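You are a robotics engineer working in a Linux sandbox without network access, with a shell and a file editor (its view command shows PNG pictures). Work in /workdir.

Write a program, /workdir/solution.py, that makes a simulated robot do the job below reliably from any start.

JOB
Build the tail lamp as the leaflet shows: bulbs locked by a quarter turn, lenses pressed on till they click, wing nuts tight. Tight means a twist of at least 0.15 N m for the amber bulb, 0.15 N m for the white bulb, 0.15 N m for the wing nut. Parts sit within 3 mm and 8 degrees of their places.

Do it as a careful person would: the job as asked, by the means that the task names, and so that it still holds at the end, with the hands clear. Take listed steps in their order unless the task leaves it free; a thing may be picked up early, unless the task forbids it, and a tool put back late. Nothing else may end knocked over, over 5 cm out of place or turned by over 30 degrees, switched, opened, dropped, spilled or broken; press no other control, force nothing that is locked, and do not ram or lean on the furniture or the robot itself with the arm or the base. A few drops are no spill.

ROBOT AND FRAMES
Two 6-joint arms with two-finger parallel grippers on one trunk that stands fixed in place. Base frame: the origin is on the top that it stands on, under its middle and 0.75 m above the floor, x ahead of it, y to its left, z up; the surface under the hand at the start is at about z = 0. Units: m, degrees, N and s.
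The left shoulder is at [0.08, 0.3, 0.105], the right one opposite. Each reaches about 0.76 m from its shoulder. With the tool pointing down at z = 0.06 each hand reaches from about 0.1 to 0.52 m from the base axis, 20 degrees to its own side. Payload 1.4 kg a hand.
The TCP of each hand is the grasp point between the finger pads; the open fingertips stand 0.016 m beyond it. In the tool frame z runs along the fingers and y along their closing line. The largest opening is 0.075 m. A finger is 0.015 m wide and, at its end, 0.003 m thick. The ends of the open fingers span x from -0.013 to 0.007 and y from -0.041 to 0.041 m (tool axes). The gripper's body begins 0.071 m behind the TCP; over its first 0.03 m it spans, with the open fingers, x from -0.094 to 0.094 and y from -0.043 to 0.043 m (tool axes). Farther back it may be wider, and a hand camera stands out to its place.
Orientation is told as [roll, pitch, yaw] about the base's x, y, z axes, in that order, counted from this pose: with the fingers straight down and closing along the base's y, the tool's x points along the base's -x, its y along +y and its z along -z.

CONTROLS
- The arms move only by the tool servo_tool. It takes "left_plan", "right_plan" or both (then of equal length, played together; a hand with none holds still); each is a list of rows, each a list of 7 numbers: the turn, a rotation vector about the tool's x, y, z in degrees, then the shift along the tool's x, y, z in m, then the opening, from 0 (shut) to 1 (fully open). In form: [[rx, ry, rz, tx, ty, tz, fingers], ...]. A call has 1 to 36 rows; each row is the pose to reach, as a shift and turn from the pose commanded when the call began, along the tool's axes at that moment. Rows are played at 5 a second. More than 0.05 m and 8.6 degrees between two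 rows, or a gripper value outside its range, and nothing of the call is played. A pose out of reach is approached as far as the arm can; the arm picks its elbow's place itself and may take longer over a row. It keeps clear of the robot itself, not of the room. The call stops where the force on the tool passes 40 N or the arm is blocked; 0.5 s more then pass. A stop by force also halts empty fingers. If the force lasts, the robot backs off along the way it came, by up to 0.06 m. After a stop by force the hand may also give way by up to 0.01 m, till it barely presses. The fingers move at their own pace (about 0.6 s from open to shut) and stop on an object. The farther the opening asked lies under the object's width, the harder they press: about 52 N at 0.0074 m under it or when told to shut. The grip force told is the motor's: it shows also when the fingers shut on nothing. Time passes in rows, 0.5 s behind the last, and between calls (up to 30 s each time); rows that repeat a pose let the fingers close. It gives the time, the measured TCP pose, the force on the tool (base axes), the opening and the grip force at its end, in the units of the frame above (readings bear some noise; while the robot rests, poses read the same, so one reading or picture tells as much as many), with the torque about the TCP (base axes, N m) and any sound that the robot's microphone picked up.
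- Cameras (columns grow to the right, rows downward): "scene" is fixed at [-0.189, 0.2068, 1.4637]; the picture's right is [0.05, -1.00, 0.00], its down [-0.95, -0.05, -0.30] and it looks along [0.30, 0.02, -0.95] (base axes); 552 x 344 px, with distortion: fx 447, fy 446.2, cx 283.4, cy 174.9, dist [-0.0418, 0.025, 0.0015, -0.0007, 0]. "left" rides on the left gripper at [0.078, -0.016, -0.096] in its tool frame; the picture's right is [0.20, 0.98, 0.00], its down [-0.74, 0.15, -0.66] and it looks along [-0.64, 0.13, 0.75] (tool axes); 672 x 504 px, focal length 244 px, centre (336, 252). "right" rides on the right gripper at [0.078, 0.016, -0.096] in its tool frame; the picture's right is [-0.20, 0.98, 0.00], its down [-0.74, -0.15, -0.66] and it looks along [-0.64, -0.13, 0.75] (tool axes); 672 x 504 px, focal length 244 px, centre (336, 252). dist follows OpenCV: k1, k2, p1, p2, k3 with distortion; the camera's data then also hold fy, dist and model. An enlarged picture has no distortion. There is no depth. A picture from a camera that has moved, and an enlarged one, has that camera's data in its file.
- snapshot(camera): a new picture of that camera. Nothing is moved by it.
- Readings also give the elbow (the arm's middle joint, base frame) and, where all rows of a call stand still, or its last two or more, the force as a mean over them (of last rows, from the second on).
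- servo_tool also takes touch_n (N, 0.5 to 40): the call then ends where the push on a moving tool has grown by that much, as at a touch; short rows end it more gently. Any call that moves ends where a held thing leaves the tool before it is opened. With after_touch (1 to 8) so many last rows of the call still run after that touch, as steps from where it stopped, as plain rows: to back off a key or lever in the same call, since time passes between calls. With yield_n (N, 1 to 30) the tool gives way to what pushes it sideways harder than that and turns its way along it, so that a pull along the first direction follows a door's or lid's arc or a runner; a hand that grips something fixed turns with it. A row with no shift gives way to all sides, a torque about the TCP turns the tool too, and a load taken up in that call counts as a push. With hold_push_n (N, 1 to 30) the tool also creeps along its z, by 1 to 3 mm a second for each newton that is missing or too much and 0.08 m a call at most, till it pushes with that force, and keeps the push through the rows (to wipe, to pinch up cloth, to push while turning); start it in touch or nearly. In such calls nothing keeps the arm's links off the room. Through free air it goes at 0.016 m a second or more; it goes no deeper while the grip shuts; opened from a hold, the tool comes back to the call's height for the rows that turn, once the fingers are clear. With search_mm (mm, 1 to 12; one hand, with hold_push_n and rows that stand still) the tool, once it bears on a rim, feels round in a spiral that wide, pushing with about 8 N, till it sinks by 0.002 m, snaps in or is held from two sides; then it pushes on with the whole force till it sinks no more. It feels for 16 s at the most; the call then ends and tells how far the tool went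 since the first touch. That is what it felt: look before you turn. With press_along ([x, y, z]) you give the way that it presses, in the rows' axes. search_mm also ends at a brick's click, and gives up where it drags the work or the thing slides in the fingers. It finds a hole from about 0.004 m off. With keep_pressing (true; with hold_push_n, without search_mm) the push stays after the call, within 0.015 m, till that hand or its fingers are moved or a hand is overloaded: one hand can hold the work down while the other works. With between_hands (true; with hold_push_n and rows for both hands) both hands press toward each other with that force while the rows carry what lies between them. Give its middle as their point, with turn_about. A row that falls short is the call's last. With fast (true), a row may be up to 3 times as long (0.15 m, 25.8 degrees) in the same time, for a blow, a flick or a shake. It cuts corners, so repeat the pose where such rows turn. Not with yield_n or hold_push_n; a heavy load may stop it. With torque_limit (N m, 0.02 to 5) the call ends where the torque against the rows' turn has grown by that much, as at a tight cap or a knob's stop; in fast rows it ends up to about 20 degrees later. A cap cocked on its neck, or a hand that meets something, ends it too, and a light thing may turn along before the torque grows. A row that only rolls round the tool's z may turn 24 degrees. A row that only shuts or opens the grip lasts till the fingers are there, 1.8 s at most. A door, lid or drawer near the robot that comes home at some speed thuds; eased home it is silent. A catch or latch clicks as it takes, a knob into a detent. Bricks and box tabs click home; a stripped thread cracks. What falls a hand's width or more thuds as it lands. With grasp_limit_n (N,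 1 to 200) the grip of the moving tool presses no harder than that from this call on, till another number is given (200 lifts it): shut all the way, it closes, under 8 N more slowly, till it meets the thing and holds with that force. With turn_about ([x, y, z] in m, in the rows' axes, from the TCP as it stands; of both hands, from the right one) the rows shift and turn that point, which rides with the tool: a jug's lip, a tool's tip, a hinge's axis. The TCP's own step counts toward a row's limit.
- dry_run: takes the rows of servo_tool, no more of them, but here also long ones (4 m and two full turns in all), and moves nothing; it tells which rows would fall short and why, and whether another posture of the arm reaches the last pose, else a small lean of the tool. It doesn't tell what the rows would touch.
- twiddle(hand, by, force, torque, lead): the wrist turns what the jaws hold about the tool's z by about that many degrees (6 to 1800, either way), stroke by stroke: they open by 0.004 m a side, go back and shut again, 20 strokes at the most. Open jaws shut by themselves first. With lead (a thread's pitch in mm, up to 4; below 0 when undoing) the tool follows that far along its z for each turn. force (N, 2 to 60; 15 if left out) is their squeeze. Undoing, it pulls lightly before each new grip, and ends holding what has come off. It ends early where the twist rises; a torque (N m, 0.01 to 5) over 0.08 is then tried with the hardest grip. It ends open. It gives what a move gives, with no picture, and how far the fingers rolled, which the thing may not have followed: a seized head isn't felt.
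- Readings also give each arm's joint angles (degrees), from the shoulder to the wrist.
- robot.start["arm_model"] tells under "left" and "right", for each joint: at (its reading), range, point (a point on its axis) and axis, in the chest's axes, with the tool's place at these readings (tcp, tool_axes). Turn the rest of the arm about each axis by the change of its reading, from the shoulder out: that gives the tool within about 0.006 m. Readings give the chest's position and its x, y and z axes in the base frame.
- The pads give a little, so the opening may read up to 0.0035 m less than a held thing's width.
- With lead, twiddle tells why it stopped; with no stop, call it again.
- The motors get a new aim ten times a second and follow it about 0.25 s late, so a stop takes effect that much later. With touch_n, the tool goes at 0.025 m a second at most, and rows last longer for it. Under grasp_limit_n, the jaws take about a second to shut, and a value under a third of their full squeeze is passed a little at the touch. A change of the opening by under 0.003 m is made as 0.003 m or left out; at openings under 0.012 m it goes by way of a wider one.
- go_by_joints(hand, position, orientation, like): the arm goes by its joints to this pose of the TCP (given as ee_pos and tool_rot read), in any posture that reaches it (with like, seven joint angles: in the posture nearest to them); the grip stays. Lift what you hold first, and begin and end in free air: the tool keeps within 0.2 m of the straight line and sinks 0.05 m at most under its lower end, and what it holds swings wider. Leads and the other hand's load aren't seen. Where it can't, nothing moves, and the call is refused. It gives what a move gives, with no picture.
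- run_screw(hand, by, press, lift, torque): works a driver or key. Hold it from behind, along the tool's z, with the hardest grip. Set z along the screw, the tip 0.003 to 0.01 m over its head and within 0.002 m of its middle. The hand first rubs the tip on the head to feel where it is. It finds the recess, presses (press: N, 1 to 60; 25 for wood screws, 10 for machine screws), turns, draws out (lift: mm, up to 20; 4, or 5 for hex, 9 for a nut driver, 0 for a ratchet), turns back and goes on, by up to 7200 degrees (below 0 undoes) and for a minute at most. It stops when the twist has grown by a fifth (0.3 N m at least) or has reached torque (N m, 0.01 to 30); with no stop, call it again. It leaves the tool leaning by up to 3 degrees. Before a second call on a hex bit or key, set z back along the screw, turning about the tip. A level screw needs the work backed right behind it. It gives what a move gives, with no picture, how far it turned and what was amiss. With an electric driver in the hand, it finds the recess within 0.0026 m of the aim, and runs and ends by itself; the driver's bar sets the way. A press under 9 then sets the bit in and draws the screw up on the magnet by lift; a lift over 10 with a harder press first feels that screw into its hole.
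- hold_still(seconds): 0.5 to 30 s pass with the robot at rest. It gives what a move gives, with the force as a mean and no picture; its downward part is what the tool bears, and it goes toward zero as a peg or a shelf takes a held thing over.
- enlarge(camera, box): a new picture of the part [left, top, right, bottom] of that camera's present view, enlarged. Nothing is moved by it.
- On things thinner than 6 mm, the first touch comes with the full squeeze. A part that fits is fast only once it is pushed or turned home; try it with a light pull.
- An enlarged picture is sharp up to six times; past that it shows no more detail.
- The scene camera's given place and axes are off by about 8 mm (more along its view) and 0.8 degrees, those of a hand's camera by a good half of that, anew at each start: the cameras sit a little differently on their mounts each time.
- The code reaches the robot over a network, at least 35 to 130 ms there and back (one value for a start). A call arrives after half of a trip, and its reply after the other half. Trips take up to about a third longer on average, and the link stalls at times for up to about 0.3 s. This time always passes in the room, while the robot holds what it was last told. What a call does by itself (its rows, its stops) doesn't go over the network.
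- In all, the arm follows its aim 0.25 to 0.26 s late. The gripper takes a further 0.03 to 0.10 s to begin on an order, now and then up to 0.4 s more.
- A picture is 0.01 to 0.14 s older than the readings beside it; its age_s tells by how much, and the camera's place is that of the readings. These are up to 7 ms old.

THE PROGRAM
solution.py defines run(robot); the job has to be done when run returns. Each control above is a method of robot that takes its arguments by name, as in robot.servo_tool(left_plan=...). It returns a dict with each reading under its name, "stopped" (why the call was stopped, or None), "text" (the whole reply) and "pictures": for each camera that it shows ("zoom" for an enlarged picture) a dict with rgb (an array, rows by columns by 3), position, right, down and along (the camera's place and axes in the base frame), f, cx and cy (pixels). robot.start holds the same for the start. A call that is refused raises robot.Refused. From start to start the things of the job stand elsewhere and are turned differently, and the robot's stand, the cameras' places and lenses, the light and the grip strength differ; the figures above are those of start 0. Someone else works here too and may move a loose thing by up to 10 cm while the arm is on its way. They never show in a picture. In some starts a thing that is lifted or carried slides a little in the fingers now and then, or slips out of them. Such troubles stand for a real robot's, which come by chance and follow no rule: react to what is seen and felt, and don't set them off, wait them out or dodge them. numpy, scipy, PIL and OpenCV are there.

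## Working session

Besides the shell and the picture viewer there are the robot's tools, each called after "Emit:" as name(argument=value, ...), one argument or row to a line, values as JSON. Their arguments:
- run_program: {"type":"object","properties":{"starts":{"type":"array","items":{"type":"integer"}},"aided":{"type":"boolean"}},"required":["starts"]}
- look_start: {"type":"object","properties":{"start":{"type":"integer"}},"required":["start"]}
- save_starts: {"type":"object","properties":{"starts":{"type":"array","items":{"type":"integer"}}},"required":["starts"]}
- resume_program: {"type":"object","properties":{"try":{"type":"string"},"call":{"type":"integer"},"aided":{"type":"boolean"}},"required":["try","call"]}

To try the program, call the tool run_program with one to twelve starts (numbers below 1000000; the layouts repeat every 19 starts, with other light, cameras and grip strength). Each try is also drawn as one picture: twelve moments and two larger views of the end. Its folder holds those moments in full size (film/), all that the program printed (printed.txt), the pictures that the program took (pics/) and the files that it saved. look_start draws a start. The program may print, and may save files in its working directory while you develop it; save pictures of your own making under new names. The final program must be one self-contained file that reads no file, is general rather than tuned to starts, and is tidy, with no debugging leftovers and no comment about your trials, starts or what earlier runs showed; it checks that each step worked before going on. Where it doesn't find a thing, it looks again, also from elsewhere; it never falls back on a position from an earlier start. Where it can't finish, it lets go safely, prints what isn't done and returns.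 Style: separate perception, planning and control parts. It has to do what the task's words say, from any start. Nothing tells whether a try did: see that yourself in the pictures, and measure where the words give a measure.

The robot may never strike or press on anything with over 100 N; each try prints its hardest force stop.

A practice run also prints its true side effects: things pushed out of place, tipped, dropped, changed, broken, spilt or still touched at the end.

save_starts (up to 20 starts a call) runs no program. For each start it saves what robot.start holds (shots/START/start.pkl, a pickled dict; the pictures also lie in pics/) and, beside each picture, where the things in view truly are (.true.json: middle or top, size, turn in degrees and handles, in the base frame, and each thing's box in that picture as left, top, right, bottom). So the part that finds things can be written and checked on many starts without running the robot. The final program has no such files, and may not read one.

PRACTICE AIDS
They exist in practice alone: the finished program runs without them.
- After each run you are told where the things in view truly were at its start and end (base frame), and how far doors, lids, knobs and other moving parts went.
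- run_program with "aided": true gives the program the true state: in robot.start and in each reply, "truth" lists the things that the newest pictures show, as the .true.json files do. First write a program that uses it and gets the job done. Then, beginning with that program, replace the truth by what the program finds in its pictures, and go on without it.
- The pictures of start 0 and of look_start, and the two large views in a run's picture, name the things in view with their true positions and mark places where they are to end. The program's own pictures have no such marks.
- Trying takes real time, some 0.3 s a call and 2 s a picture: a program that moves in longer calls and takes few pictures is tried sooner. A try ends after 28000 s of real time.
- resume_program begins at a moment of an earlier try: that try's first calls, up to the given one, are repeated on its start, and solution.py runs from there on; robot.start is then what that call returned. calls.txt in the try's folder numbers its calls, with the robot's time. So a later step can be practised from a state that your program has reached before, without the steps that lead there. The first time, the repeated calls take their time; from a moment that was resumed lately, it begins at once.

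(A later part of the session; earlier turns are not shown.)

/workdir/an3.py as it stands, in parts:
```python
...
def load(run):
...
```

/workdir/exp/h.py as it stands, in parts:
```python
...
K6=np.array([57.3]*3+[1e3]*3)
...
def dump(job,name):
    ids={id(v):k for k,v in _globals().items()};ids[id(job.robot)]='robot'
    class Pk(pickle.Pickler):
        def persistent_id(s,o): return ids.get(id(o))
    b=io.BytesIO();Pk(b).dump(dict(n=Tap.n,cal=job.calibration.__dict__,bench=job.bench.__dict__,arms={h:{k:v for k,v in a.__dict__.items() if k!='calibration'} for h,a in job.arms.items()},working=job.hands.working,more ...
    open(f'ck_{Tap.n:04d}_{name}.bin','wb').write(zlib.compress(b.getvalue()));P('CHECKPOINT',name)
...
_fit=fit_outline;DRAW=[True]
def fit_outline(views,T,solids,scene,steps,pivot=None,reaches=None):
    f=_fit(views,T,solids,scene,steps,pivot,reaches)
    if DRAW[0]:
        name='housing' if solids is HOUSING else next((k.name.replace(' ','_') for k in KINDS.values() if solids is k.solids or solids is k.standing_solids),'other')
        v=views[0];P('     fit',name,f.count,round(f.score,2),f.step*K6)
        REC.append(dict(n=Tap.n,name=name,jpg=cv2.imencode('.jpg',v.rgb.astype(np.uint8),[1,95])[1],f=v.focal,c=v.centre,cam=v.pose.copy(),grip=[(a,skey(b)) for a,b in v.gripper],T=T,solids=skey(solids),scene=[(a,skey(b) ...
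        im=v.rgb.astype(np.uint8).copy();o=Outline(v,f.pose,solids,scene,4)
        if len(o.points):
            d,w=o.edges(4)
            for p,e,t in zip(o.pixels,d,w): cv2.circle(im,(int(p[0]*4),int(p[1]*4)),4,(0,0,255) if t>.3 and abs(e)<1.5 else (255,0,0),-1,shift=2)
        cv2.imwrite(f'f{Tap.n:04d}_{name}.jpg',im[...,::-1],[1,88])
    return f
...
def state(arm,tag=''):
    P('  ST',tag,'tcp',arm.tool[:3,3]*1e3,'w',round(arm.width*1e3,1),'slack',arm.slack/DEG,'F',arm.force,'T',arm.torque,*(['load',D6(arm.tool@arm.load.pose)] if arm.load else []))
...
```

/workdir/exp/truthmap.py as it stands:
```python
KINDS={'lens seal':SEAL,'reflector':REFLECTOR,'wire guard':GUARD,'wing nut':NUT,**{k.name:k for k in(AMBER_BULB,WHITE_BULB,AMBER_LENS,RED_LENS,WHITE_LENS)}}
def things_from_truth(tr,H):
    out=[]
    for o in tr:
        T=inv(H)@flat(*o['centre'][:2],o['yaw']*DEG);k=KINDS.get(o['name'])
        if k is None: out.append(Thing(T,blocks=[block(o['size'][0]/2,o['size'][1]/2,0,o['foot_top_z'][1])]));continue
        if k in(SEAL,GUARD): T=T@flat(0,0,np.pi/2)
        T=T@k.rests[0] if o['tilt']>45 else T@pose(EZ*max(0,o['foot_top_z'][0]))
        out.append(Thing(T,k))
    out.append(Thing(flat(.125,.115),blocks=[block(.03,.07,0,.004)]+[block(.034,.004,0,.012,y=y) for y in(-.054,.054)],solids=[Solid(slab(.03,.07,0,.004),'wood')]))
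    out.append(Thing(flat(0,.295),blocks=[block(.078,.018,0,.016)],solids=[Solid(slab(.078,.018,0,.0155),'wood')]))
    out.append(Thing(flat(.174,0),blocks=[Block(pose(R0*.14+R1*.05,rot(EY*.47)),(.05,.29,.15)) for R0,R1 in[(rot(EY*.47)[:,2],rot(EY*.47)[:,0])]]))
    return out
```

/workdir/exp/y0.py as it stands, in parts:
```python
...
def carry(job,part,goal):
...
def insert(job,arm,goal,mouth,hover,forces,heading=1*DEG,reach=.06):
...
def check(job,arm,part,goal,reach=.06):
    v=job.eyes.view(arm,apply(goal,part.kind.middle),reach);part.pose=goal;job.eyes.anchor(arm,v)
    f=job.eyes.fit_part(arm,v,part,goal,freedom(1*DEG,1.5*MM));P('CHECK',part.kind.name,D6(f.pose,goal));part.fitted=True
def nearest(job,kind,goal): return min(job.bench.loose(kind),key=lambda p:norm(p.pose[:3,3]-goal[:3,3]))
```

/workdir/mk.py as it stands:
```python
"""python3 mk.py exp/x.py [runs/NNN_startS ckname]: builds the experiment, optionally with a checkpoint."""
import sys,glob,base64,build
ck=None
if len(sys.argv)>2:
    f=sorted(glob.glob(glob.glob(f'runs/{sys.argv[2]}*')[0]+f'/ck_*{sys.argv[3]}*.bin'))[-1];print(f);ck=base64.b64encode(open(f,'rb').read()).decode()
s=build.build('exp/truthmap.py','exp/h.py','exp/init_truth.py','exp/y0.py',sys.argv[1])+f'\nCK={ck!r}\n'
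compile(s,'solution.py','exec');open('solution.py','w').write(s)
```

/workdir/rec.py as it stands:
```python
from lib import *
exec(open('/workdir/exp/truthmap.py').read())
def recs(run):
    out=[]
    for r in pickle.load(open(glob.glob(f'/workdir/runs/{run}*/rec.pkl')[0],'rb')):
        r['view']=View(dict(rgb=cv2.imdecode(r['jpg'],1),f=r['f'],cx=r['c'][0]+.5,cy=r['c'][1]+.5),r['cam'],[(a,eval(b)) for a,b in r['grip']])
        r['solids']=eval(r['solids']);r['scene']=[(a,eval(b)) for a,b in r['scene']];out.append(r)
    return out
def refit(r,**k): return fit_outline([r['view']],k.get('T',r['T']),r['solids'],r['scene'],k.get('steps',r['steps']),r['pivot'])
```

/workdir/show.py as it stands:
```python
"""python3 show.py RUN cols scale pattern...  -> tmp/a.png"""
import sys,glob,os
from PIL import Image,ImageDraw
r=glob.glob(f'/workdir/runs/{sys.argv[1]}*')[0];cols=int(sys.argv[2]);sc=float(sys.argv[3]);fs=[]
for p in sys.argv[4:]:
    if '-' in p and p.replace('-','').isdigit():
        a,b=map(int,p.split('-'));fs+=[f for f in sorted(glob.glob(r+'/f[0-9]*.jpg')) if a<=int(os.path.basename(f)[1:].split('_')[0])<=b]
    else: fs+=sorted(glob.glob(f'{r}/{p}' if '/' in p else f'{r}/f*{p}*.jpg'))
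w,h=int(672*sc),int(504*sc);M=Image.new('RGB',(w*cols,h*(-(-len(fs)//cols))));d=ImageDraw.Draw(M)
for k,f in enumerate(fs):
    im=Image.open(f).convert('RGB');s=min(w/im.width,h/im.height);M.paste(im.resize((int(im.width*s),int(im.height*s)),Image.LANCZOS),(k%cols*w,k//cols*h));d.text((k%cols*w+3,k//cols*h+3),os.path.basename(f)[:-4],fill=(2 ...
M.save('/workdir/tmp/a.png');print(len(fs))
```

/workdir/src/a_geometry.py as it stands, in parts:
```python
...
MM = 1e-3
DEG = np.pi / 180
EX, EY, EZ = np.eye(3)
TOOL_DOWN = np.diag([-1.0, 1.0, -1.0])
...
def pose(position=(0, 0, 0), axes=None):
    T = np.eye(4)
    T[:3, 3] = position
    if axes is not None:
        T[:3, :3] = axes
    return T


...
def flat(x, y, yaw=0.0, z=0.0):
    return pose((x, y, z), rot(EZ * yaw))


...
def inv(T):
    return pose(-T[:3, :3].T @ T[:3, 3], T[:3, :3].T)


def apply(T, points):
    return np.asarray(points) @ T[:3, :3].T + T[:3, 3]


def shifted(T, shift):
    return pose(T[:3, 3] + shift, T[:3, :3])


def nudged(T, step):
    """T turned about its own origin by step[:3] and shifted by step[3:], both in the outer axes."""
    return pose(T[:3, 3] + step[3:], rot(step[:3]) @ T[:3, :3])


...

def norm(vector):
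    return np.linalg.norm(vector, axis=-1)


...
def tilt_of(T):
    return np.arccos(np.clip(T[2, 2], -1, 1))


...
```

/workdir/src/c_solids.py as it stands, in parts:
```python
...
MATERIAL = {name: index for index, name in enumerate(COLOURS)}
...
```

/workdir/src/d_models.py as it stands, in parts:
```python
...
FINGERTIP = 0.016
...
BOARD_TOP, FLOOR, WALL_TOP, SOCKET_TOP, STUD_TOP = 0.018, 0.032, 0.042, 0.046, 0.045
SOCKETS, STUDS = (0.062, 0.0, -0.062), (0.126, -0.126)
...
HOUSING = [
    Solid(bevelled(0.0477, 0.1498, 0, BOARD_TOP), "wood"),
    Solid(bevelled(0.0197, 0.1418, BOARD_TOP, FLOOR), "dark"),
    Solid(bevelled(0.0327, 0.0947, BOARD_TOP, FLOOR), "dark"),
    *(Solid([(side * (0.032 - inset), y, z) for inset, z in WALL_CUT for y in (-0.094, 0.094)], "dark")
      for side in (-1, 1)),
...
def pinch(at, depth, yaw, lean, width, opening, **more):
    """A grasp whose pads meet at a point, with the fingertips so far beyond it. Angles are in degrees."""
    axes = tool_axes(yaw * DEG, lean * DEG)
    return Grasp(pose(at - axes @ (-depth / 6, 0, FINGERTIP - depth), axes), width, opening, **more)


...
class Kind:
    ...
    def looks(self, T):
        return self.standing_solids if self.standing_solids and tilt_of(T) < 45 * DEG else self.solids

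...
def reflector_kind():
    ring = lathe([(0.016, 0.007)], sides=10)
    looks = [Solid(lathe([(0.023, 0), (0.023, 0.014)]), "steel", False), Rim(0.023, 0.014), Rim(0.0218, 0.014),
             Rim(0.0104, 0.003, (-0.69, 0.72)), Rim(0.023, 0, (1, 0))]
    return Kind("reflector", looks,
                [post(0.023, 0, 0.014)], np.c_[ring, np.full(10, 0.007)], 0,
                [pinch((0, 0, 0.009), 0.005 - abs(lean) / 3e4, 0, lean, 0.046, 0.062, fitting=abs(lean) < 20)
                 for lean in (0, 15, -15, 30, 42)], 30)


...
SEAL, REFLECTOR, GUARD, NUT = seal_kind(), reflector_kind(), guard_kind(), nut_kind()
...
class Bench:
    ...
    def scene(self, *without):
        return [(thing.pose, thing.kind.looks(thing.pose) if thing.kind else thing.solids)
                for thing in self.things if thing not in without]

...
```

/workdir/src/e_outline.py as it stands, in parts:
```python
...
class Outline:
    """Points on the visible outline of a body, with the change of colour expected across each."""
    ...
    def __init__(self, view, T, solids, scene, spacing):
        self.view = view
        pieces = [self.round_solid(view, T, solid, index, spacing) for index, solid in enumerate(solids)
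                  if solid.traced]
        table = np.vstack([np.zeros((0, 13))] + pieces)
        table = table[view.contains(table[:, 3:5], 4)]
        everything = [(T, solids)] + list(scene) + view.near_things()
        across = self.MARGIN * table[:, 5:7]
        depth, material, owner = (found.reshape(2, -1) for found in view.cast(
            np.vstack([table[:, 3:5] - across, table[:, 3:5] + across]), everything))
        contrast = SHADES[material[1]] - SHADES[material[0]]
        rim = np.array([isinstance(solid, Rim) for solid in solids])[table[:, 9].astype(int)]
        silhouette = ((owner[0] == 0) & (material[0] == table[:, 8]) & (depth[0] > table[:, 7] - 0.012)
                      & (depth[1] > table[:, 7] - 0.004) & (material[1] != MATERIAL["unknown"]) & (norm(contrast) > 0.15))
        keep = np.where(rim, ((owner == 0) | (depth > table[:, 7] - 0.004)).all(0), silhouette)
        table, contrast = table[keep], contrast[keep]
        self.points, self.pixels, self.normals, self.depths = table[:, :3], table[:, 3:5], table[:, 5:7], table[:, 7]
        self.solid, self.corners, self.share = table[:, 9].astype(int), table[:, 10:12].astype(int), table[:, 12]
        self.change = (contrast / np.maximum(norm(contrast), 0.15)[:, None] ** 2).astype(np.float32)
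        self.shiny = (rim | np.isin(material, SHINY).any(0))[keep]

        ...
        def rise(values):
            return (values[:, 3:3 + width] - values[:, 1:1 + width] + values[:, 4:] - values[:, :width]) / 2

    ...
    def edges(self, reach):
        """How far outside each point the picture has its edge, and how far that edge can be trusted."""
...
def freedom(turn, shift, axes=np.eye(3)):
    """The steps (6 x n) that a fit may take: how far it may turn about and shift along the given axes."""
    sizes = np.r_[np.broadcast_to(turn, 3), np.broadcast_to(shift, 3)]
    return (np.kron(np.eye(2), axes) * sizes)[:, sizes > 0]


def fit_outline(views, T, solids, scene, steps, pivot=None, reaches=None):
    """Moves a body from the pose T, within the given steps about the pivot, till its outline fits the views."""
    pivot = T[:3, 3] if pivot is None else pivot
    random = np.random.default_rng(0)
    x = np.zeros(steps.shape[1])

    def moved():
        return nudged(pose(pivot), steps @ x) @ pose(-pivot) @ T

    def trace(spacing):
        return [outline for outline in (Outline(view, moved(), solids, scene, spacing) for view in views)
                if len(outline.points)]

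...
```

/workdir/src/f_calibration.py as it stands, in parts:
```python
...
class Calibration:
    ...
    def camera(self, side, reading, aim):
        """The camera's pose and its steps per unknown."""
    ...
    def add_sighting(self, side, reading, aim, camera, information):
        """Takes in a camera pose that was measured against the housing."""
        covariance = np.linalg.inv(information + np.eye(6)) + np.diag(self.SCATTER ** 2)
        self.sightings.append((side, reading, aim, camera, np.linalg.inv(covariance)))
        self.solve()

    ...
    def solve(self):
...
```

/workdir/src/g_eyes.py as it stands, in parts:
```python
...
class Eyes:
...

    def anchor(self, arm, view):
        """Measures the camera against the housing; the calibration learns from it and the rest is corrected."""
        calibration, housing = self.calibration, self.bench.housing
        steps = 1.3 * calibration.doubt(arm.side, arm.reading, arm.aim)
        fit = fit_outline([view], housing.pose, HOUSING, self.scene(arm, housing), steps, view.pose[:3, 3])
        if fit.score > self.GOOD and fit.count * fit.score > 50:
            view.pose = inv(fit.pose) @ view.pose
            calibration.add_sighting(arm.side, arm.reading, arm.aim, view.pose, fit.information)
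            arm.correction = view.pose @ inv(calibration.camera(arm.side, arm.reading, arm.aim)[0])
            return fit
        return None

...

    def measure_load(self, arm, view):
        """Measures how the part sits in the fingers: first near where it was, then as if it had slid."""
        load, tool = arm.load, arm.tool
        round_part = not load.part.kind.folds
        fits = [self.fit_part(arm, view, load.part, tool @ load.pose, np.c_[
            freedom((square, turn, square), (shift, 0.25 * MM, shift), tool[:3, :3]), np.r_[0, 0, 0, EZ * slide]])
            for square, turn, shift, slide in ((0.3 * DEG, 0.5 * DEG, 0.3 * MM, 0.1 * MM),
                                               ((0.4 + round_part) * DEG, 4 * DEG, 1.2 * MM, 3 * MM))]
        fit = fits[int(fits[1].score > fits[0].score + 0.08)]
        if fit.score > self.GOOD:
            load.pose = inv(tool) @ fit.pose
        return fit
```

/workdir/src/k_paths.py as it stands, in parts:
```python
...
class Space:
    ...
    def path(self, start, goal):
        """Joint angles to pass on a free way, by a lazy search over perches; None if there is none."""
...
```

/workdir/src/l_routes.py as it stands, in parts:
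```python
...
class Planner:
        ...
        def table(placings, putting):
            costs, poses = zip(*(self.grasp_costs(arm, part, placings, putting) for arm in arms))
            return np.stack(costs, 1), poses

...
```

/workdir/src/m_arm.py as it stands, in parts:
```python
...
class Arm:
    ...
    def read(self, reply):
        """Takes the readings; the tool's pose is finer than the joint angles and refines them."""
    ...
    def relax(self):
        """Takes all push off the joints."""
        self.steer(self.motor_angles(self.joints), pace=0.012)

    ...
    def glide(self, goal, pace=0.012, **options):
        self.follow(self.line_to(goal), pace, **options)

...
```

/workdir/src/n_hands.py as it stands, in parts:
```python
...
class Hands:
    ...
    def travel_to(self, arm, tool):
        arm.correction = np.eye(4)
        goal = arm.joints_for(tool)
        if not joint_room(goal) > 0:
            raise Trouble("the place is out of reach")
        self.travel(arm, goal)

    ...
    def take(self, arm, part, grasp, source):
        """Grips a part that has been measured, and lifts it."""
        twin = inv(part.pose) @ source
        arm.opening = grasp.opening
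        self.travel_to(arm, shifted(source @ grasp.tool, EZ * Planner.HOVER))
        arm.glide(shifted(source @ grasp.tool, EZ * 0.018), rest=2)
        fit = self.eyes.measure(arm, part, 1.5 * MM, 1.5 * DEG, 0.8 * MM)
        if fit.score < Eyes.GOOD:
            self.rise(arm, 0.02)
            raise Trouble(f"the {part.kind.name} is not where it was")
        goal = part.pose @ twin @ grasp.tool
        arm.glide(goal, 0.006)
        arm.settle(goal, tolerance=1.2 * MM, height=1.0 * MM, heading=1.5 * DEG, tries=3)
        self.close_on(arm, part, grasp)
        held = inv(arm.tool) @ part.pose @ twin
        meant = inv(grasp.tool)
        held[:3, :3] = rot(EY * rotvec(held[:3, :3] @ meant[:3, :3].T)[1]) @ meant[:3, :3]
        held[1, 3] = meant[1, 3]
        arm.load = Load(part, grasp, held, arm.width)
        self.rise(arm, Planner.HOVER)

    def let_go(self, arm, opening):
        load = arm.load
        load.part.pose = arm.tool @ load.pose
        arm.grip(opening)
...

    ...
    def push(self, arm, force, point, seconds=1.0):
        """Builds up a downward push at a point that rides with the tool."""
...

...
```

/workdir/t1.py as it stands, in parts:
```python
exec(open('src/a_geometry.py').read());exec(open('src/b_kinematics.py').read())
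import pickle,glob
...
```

```bash
cd /workdir && cat runs/016*/out.txt | cut -c1-200 | head -150
```

```text
  52   89.8      fit housing 736 0.88 [-0.12 -0.53 -0.06 -1.22  1.19 -1.42]
  52   89.8      fit seal 562 0.9 [-0.01 -0.44 -0.19 -0.21 -0.31 -0.25]
  52   89.8      fit seal 561 0.9 [-0.01 -0.46 -0.2  -0.2  -0.31 -0.26]
  52   89.8   ST sight tcp [-2.5  29.5  61.22] w 14.0 slack [-0.25  0.31  0.73 -0.73  0.44 -0.26] F [ 1.9 -0.8  1.7] T [ 0.03  0.12 -0.06] load [ 0.74  0.45 -0.07 -1.09 -1.63 47.39]
  54   91.9      fit housing 955 0.82 [-0.1  -0.    0.09  0.19  0.24  0.64]
  54   91.9      fit seal 548 0.7 [-0.19  0.26  0.32  0.14 -0.09  0.25]
  54   91.9      fit seal 549 0.7 [-0.18  0.27  0.34  0.13 -0.1   0.26]
  54   91.9   ST sight tcp [-2.75 29.78 54.57] w 13.7 slack [ 0.75 -2.13  1.55 -1.57 -0.98  0.81] F [ 5.6 -6.4  2.2] T [0.08 0.01 0.06] load [-0.02  0.44 -0.01 -1.29 -1.59 41.31]
  60   98.3    settle True
  60   98.3   ST settled tcp [-1.39 31.07 56.91] w 13.7 slack [ 0.24  0.13  0.23 -0.25  0.26 -0.07] F [-0.3 -0.5 -0.4] T [ 0.01  0.03 -0.02] load [-0.04 -0.01  0.06  0.21 -0.3  43.68]
  61   98.3      fit housing 740 0.9 [ 0.06  0.03  0.09  0.81  0.32 -0.38]
  61   98.3      fit seal 552 0.9 [-0.02 -0.11 -0.02 -0.06 -0.07 -0.26]
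  61   98.3      fit seal 552 0.9 [-0.03 -0.12 -0.03 -0.04 -0.07 -0.28]
  61   98.3   ST sight tcp [-2.03 30.58 57.4 ] w 13.7 slack [ 0.24  0.13  0.23 -0.25  0.26 -0.07] F [-0.3 -0.5 -0.4] T [ 0.01  0.03 -0.02] load [-0.14 -0.15 -0.05 -0.53 -0.89 43.96]
  64  101.6    settle True
  64  101.6   ST settled tcp [-1.19 31.07 57.26] w 13.7 slack [ 0.22  0.13  0.21 -0.15  0.27 -0.09] F [-0.2 -1.   0. ] T [0.03 0.   0.  ] load [ 0.   -0.38 -0.01  0.39 -0.36 43.74]
  65  101.6      fit housing 739 0.9 [ 0.01 -0.02 -0.01 -0.07  0.06 -0.05]
  65  101.6      fit seal 551 0.91 [ 0.02  0.   -0.   -0.1  -0.   -0.06]
  65  101.6      fit seal 551 0.91 [ 0.03  0.01  0.   -0.1  -0.   -0.06]
  65  101.6   ST sight tcp [-1.08 31.05 57.34] w 13.7 slack [ 0.22  0.13  0.21 -0.15  0.27 -0.09] F [-0.2 -1.   0. ] T [0.03 0.   0.  ] load [ 0.   -0.36 -0.01  0.4  -0.39 43.77]
  65  101.6    settle True
  65  101.6   ST settled tcp [-1.08 31.05 57.34] w 13.7 slack [ 0.22  0.13  0.21 -0.15  0.27 -0.09] F [-0.2 -1.   0. ] T [0.03 0.   0.  ] load [ 0.   -0.36 -0.01  0.4  -0.39 43.77]
  66  103.9    sink 0.0023038974547475305
  66  103.9   ST sunk tcp [-1.12 31.5  55.16] w 13.7 slack [ 0.2   1.39  0.14 -0.08  0.23 -0.08] F [-2.  -0.3  0.8] T [-0.01  0.02 -0.04] load [ 0.23 -0.17  0.03  0.35  0.11 41.46]
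  67  105.3   ST push5 tcp [-1.83 31.71 53.11] w 13.7 slack [0.11 1.84 0.88 0.34 0.33 0.09] F [1.4 0.1 4.6] T [-0.04  0.05  0.01] load [ 0.59 -0.05 -0.06 -0.45  0.41 39.21]
  68  106.8   ST push10 tcp [-1.17 32.75 47.85] w 13.7 slack [-0.19  2.8   1.78  0.88  0.97  0.15] F [ 1.4 -1.4  9.5] T [-0.04 -0.01 -0.01] load [ 1.02  0.36  0.09  0.2   1.56 33.71]
  69  108.7   ST down tcp [-1.98 31.76 48.15] w 13.7 slack [0.14 2.14 0.94 0.29 0.56 0.1 ] F [-0.5 -0.2  6.3] T [-0.05 -0.05 -0.03] load [ 0.93  0.35 -0.05 -0.69  0.55 34.06]
  73  113.1      fit housing 1010 0.86 [-0.06 -0.12 -0.17 -1.18 -0.54 -0.14]
  73  113.1      fit seal 468 0.82 [ 0.84  0.73  0.03 -0.3   0.53  2.75]
  73  113.1 CHECK seal [ 0.84  0.73  0.03 -0.32  0.55  2.75]
  73  113.1 CHECKPOINT seal
  73  113.1 HOP reflector left True [   0.      0.    -75.01 -189.22    8.8    20.  ] [  0.     0.   -45.    -0.59  62.59  54.  ]
  75  117.1      fit reflector 639 0.8 [ 0.    0.    0.   -0.9   2.48  0.  ]
  78  120.4      fit reflector 608 0.83 [ 0.    0.    0.   -0.05 -0.67 -1.15]
  81  124.6    settle True
  82  126.4    close_on 
  83  128.4    take 
  83  128.4   ST taken tcp [-190.32    9.92   52.86] w 45.2 slack [-0.32 -1.57 -1.3   0.96  0.36 -0.22] F [ 0.8  0.7 -4. ] T [-0.07  0.04  0.  ] load [  -0.23   -0.24  -75.2  -190.14    9.16   33.53]
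  83  128.4 CHECKPOINT held
  85  131.4      fit housing 714 0.75 [-0.08 -0.28  0.05 -0.68  0.78 -0.67]
  85  131.4      fit reflector 438 0.84 [-0.29 -0.43  0.    0.03 -0.33 -0.1 ]
  85  131.4      fit reflector 434 0.84 [-0.37 -0.53 -0.21  0.11 -0.38 -0.22]
  85  131.4   ST sight tcp [ 1.3  63.73 80.75] w 45.2 slack [ 0.32  1.15  0.99 -0.89  0.44  0.7 ] F [-0.3 -0.9  2.1] T [0.01 0.06 0.06] load [  0.05  -0.17 -44.91   1.78  62.98  61.31]
  87  133.9      fit housing 668 0.74 [-0.19  0.02 -0.07 -0.36  0.52  0.28]
  87  133.9      fit reflector 407 0.8 [-0.04  0.01  0.01  0.19 -0.01  0.11]
  87  133.9      fit reflector 406 0.7 [ 1.49  2.35  0.19 -0.03  0.16  0.88]
  87  133.9   ST sight tcp [ 1.41 63.52 66.96] w 45.2 slack [-0.77 -1.97  0.94 -0.74  0.47  0.3 ] F [ 7.5 -5.   1.5] T [0.04 0.08 0.07] load [ -0.01  -0.39 -45.08   2.13  62.72  47.64]
  92  139.2    settle True
  92  139.2   ST settled tcp [-0.34 62.44 67.97] w 45.2 slack [-0.28 -0.26  0.26  0.12  0.28 -0.17] F [ 1.  -1.7 -0.4] T [ 0.   -0.01 -0.01] load [ -0.22  -0.24 -44.97   0.32  61.6   48.64]
  93  139.2      fit housing 665 0.74 [ 0.1   0.03 -0.12 -0.17 -0.69 -0.41]
  93  139.2      fit reflector 410 0.8 [-0.03  0.09  0.02  0.08  0.07  0.  ]
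  93  139.2      fit reflector 407 0.81 [-0.07  0.09  0.08  0.09  0.06 -0.01]
  93  139.2   ST sight tcp [-0.09 63.02 68.42] w 45.2 slack [-0.28 -0.26  0.26  0.12  0.27 -0.17] F [ 1.  -1.7 -0.4] T [ 0.   -0.01 -0.01] load [ -0.34  -0.25 -44.82   0.66  62.21  49.11]
  94  140.5    settle True
  94  140.5   ST settled tcp [-0.54 62.81 68.72] w 45.2 slack [-0.25 -0.14  0.16 -0.19 -0.2   0.01] F [ 3.2 -1.5  0.8] T [0.03 0.   0.03] load [ -0.38  -0.3  -44.58   0.22  61.98  49.4 ]
  95  140.5      fit housing 664 0.73 [-0.05 -0.04  0.04 -0.35 -0.    0.22]
  95  140.5      fit reflector 413 0.78 [0.01 0.03 0.03 0.06 0.07 0.07]
  95  140.5      fit reflector 413 0.78 [-0.02  0.04  0.66  0.05  0.08  0.08]
  95  140.5   ST sight tcp [-0.35 62.79 68.36] w 45.2 slack [-0.25 -0.14  0.16 -0.19 -0.2   0.01] F [ 3.2 -1.5  0.8] T [0.03 0.   0.03] load [ -0.33  -0.22 -44.58   0.46  62.06  49.12]
  96  141.8    settle True
  96  141.8   ST settled tcp [-0.23 62.6  68.39] w 45.2 slack [-0.26 -0.14  0.17 -0.21 -0.24 -0.  ] F [ 2.8 -1.9  0.7] T [ 0.06  0.   -0.04] load [ -0.39  -0.26 -44.58   0.59  61.85  49.15]
  97  144.0    sink 0.00442581102920743
  97  144.0   ST sunk tcp [-0.63 62.45 63.97] w 45.2 slack [-0.19  1.57  0.25 -0.22 -0.26  0.04] F [-2.1  2.1  1.4] T [ 0.05  0.   -0.02] load [ -0.12   0.4  -44.6    0.02  61.86  44.71]
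  98  145.2   ST push4 tcp [ 0.32 62.9  56.07] w 45.2 slack [-0.13  1.    0.56 -0.27 -0.05 -0.02] F [-1.4 -0.3  1.2] T [0.03 0.01 0.02] load [  0.21   1.25 -44.5    0.75  62.52  36.8 ]
  99  147.3   ST glid tcp [ 0.1  63.17 51.44] w 45.2 slack [-0.74 -2.13  1.39 -1.16  0.6   0.68] F [ 7.8 -5.2  1.3] T [-0.01  0.07  0.08] load [ -0.05   0.26 -44.9    0.8   62.58  32.18]
 100  149.7   ST down tcp [ 0.26 63.24 50.17] w 45.2 slack [-0.02  2.35  0.62 -0.61 -0.05 -0.07] F [-1.1  0.3  4.8] T [ 0.02 -0.16 -0.02] load [ -0.01   0.32 -44.96   0.94  62.67  30.92]
 104  158.8      fit housing 807 0.56 [0.17 0.11 0.14 0.45 0.25 0.52]
 104  158.8      fit reflector 384 0.52 [ 0.32 -0.45  0.2   0.88 -0.11 -0.51]
 104  158.8 CHECK reflector [ 0.32 -0.45  0.2   0.94 -0.07 -0.51]
 104  158.8 CHECKPOINT refl
 104  158.8 HOP reflector right True [   0.      0.     78.01 -203.17  -74.82   20.  ] [ 0.    0.    0.   -0.83  0.   54.  ]
 107  167.1      fit reflector 640 0.42 [ 0.    0.    0.   -1.69 -4.36  0.  ]
 110  170.2      fit reflector 500 0.21 [ 0.    0.    0.    0.11  1.55 -6.11]
 111  171.9   !! take the reflector is not where it was
 111  171.9 Traceback (most recent call last):
  File "solution.py", line 1645, in run
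    experiment(job)
    ~~~~~~~~~~^^^^^
  File "solution.py", line 1719, in experiment
    arm,goal=carry(job,part,shifted(goal,EZ*.002));goal[2,3]=FLOOR;pt=arm.load.pose[:3,3];dump(job,'held')
             ~~~~~^^^^^^^^^^^^^^^^^^^^^^^^^^^^^^^^
  File "solution.py", line 1690, in carry
    job.hands.take(hop.arm,part,hop.grasp,part.pose@twin);state(hop.arm,'taken')
    ~~~~~~~~~~~~~~^^^^^^^^^^^^^^^^^^^^^^^^^^^^^^^^^^^^^^^
  File "solution.py", line 1632, in g
    try: r=f(*a,**k)
           ~^^^^^^^^
  File "solution.py", line 1491, in take
    raise Trouble(f"the {part.kind.name} is not where it was")
<run_path>.Trouble: the reflector is not where it was

 111  171.9 END
```

View /workdir/runs/016_start17/film.png

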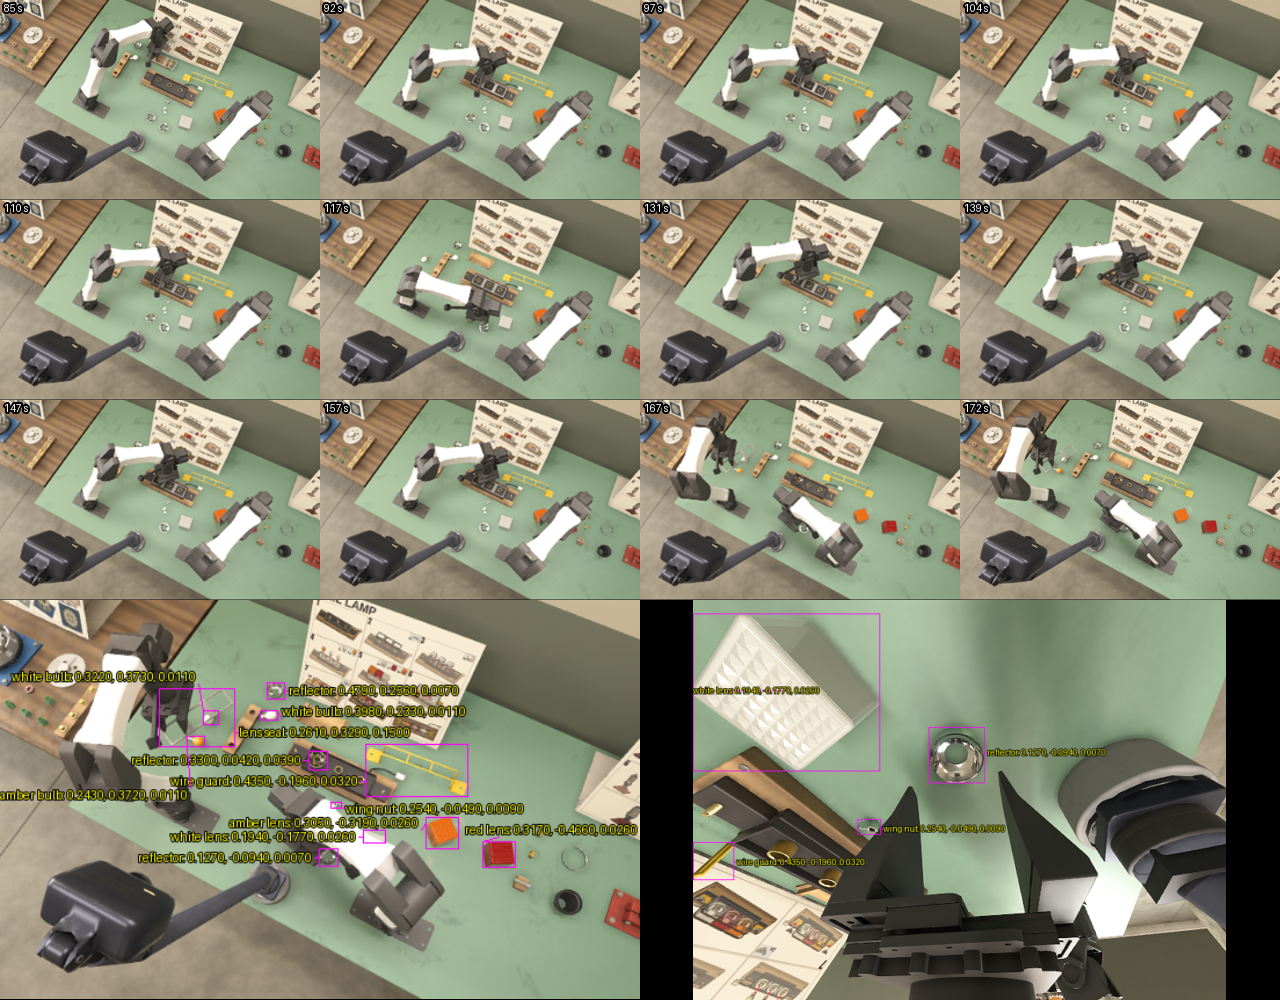

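```bash
cd /workdir && python3 show.py 016 3 0.75 0073_seal 0095_refl 0104 0107 0110
```

```text
6
```

View /workdir/tmp/a.png

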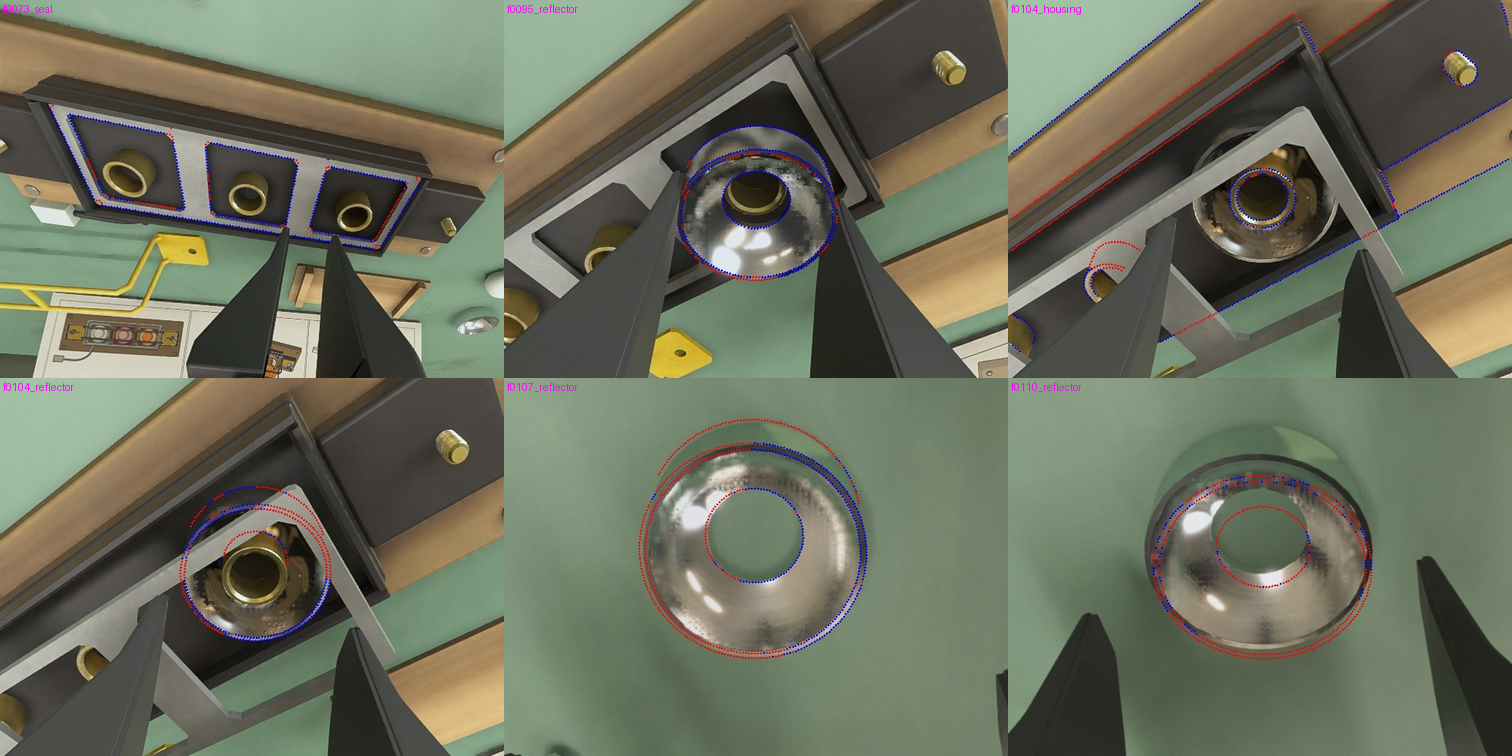

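```bash
cd /workdir && cat > t11.py <<'E'
from rec import *
import collections
R=recs(sys.argv[1] if len(sys.argv)>1 else '016');acc=collections.defaultdict(list)
for r in R:
    if r['name']!='housing' or r['score']<.7: continue
    o=Outline(r['view'],r['out'],r['solids'],r['scene'],4);d,w=o.edges(8);L=apply(inv(r['out']),o.points)
    for s,p,e,t,z in zip(o.solid,L,d,w,o.depths):
        if s<7: acc[(int(s),'x' if abs(p[0])>np.abs(HOUSING[s].points[:,0]).max()-.0011 else 'y',round(p[2]*1e3))].append((e*z/r['view'].focal*1e3,t))
for k,v in sorted(acc.items()):
    v=np.array(v)
    if len(v)>30: print(k,len(v),np.percentile(v[:,0],[25,50,75]),v[:,1].mean().round(2))
r=[r for r in R if r['n']==107][0]
for h in(0,.002,.005):
    t=time.time();f=refit(r,steps=freedom((.3*DEG,.3*DEG,0),(.003,.003,h)));print(h,f.score,f.step*K6,time.time()-t)
E
python3 t11.py
```

```text
(0, 'x', 1) 1162 [-0.    0.03  0.07] 0.87
(0, 'x', 17) 214 [-0.21  0.03  0.21] 0.96
(0, 'x', 18) 104 [0.01 0.06 0.25] 0.77
(0, 'y', 18) 91 [-0.18 -0.05  0.19] 0.96
(1, 'x', 19) 215 [-0.23 -0.11  0.  ] 0.11
(1, 'x', 31) 285 [-0.06 -0.01  0.03] 0.78
(1, 'x', 32) 116 [0.03 0.05 0.07] 0.81
(1, 'y', 31) 97 [-0.08 -0.06 -0.05] 0.92
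(1, 'y', 32) 70 [-0.16 -0.12 -0.09] 0.81
(2, 'x', 19) 1078 [-0.13 -0.05  0.  ] 0.07
(2, 'y', 19) 66 [-0.44 -0.38  0.28] 0.63
(3, 'y', 40) 685 [-0.01  0.    0.02] 1.0
(4, 'x', 42) 297 [-0.05 -0.01  0.02] 0.76
(6, 'y', 40) 199 [-0.05 -0.04 -0.02] 1.0
0 0.5447409733124019 [-1.32  0.33  0.   -1.82 -4.47  0.  ] 0.06739044189453125
0.002 0.928 [ 0.27 -0.54  0.   -1.34 -3.05 -2.99] 0.05814981460571289
0.005 0.9264 [ 0.27 -0.55  0.   -1.34 -3.05 -2.99] 0.055669307708740234
```

```bash
cd /workdir && python3 - <<'E'
import re
def sub(f,a,b):
    s=open(f).read();assert a in s,(f,a);open(f,'w').write(s.replace(a,b))
sub('src/e_outline.py','''                      & (depth[1] > table[:, 7] - 0.004) & (material[1] != MATERIAL["unknown"]) & (norm(contrast) > 0.15))''',
'''                      & (depth[1] > table[:, 7] + np.where(owner[1] == 0, 0.0025, -0.004))
                      & (material[1] != MATERIAL["unknown"]) & (norm(contrast) > 0.15))''')
sub('src/e_outline.py','''def fit_outline(views, T, solids, scene, steps, pivot=None, reaches=None):
    """Moves a body from the pose T, within the given steps about the pivot, till its outline fits the views."""
    pivot = T[:3, 3] if pivot is None else pivot
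    random = np.random.default_rng(0)
''','''def fit_outline(views, T, solids, scene, steps, pivot=None, reaches=None, tries=3):
    """Moves a body from the pose T, within the given steps about the pivot, till its outline fits the views."""
    best = None
    for seed in range(tries):
        fit = fit_once(views, T, solids, scene, steps, pivot, reaches, np.random.default_rng(seed))
        best = fit if best is None or fit.score > best.score else best
        if best.score > 0.75:
            break
    return best


def fit_once(views, T, solids, scene, steps, pivot, reaches, random):
    pivot = T[:3, 3] if pivot is None else pivot
''')
sub('src/a_geometry.py','''def norm(vector):''','''def lever(arm):
    """Turns a step about one point into the same step about a point that lies so far from it."""
    A = np.eye(6)
    A[3:, :3] = np.cross(np.eye(3), arm).T
    return A


def norm(vector):''')
s=open('src/g_eyes.py').read()
a=s.index('    def anchor(');b=s.index('    def measure_load')
s=s[:a]+'''    def correct(self, arm, view, camera, information):
        """Takes in a measured camera pose: the calibration learns from it and the rest is corrected."""
        view.pose = camera
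        self.calibration.add_sighting(arm.side, arm.reading, arm.aim, camera, information)
        arm.correction = camera @ inv(self.calibration.camera(arm.side, arm.reading, arm.aim)[0])

    def anchor(self, arm, view):
        """Measures the camera against the housing."""
        housing, steps = self.bench.housing, 1.3 * self.calibration.doubt(arm.side, arm.reading, arm.aim)
        fit = fit_outline([view], housing.pose, HOUSING, self.scene(arm, housing), steps, view.pose[:3, 3])
        if fit.score > self.GOOD and fit.count * fit.score > 50:
            self.correct(arm, view, inv(fit.pose) @ view.pose, fit.information)
            return fit
        return None

    def fit_part(self, arm, view, part, T, steps, **options):
        return fit_outline([view], T, part.kind.looks(T), self.scene(arm, part), steps, apply(T, part.kind.middle),
                           **options)

    def measure(self, arm, part, shift, turn):
        """Measures a part at rest near where it is thought to be; its height and tilt tell about the camera."""
        view, middle = self.view(arm, part.middle, max(0.04, 1.1 * part.kind.reach + 3 * shift)), part.middle
        to_part = lever(middle - view.pose[:3, 3])
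        doubt = 1.3 * norm(to_part @ self.calibration.doubt(arm.side, arm.reading, arm.aim))
        spins = bool(part.kind.folds or tilt_of(part.pose) > 30 * DEG)
        fit = self.fit_part(arm, view, part, part.pose, freedom((*doubt[:2], turn * spins), (shift, shift, doubt[5])))
        if fit.score > self.GOOD:
            level, known = [2, 3, 4], fit.information
            part.pose = nudged(pose(middle), fit.step * np.isin(range(6), level)) @ pose(-middle) @ part.pose
            known = known - known[:, level] @ np.linalg.solve(known[level][:, level] + np.eye(3), known[level])
            self.correct(arm, view, part.pose @ inv(fit.pose) @ view.pose, to_part.T @ known @ to_part / 10)
        return fit

'''+s[b:]
open('src/g_eyes.py','w').write(s)
sub('src/n_hands.py','1.5 * MM, 1.5 * DEG, 0.8 * MM)','1.5 * MM, 1.5 * DEG)')
sub('src/d_models.py','pinch((0, 0, 0.009), 0.005 - abs(lean) / 3e4','pinch((0, 0, 0.0105), 0.0042 - abs(lean) / 3e4')
sub('exp/h.py','''def fit_outline(views,T,solids,scene,steps,pivot=None,reaches=None):
    f=_fit(views,T,solids,scene,steps,pivot,reaches)''','''def fit_outline(views,T,solids,scene,steps,pivot=None,reaches=None,**kw):
    f=_fit(views,T,solids,scene,steps,pivot,reaches,**kw)''')
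E
python3 - <<'E'
import sys;sys.path.insert(0,'/workdir')
from lib import *
w=np.array([.01,.02,.03]);a=np.array([.1,.2,-.3]);print(lever(a)@np.r_[w,0,0,0],np.cross(w,a))
E
cat > exp/y3.py <<'E'
def experiment(job):
    arm=job.arms['left'];H=job.hands;part=[t for t in job.bench.things if t.kind is SEAL][0];goal=flat(0,0,0,FLOOR)
    arm.opening=.059;T=pose((0,0,.035+FINGERTIP),TOOL_DOWN)
    H.travel_to(arm,shifted(T,EZ*.025));job.eyes.anchor(arm,job.eyes.view(arm,EZ*.04,.11));arm.glide(shifted(T,EZ*.005),.008);state(arm,'over')
    for f in(5,10,20,30):
        H.push(arm,f,(0,0,FINGERTIP));state(arm,f'push{f}')
    arm.relax();H.rise(arm,.035);check(job,arm,part,goal,.11);dump(job,'seal')
    for y in SOCKETS:
        goal=flat(0,y,0,FLOOR);part=nearest(job,REFLECTOR,goal)
        arm,goal=carry(job,part,shifted(goal,EZ*.001));goal[2,3]=FLOOR;pt=arm.load.pose[:3,3];dump(job,'held')
        insert(job,arm,goal,.014,.015,(3,6),5*DEG)
        arm.glide(shifted(goal,EZ*.001)@inv(arm.load.pose),.006);state(arm,'glid');arm.relax()
        job.hands.let_go(arm,.052);job.hands.rise(arm,.035);check(job,arm,part,goal);dump(job,'refl')
E
python3 mk.py exp/y3.py 016 seal
```

```text
[ 0.01  0.02  0.03 -0.01  0.01  0.  ] [-0.01  0.01  0.  ]
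runs/016_start17/ck_0073_seal.bin
```

Emit:
resume_program(
  try="016_start17",
  call=73,
)

```text
start 17: the program ran to its end; ended at 261 s after 104 calls; force stops 0; side effects: none; picture: runs/017_start17/film.png
truly, at the start (base frame, m): lens seal middle [0.455, 0.095, 0.014], turned -90.0 degrees; reflector middle [0.127, -0.094, 0.007], turned -162.0 degrees; reflector middle [0.479, 0.256, 0.007], turned -113.0 degrees; reflector middle [0.141, -0.012, 0.007], turned 15.0 degrees; wire guard middle [0.435, -0.196, 0.032], turned -86.0 degrees; amber bulb middle [0.243, 0.372, 0.011], turned 152.0 degrees; white bulb middle [0.322, 0.373, 0.011], turned 46.0 degrees; white bulb middle [0.398, 0.233, 0.011], turned -179.0 degrees; amber lens middle [0.305, -0.319, 0.026], turned -134.0 degrees; red lens middle [0.317, -0.466, 0.026], turned -62.0 degrees; white lens middle [0.194, -0.177, 0.026], turned -82.0 degrees; wing nut middle [0.254, -0.049, 0.009], turned -77.0 degrees; wing nut middle [0.209, -0.054, 0.007], turned 27.0 degrees; slider block middle [0.42, -0.545, 0.009], turned -90.0 degrees; slider block middle [0.36, -0.545, 0.009], turned -90.0 degrees; cross pin middle [0.281, -0.545, 0.015], turned -90.0 degrees
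truly, at the end (base frame, m): lens seal middle [0.329, -0.019, 0.034], turned -90.0 degrees; reflector middle [0.33, -0.02, 0.039], turned 105.0 degrees; reflector middle [0.33, -0.082, 0.039], turned -150.0 degrees; reflector middle [0.33, 0.042, 0.039], turned 45.0 degrees; wire guard middle [0.435, -0.196, 0.032], turned -86.0 degrees; amber bulb middle [0.243, 0.372, 0.011], turned 152.0 degrees; white bulb middle [0.322, 0.373, 0.011], turned 46.0 degrees; white bulb middle [0.398, 0.233, 0.011], turned -179.0 degrees; amber lens middle [0.305, -0.319, 0.026], turned -134.0 degrees; red lens middle [0.317, -0.466, 0.026], turned -62.0 degrees; white lens middle [0.194, -0.177, 0.026], turned -82.0 degrees; wing nut middle [0.254, -0.049, 0.009], turned -77.0 degrees; wing nut middle [0.209, -0.054, 0.007], turned 27.0 degrees; cross pin middle [0.281, -0.545, 0.015], turned -90.0 degrees; tail lamp leaflet middle [0.605, -0.008, 0.133], turned -88.0 degrees; slider block middle [0.36, -0.545, 0.009], turned -90.0 degrees
```

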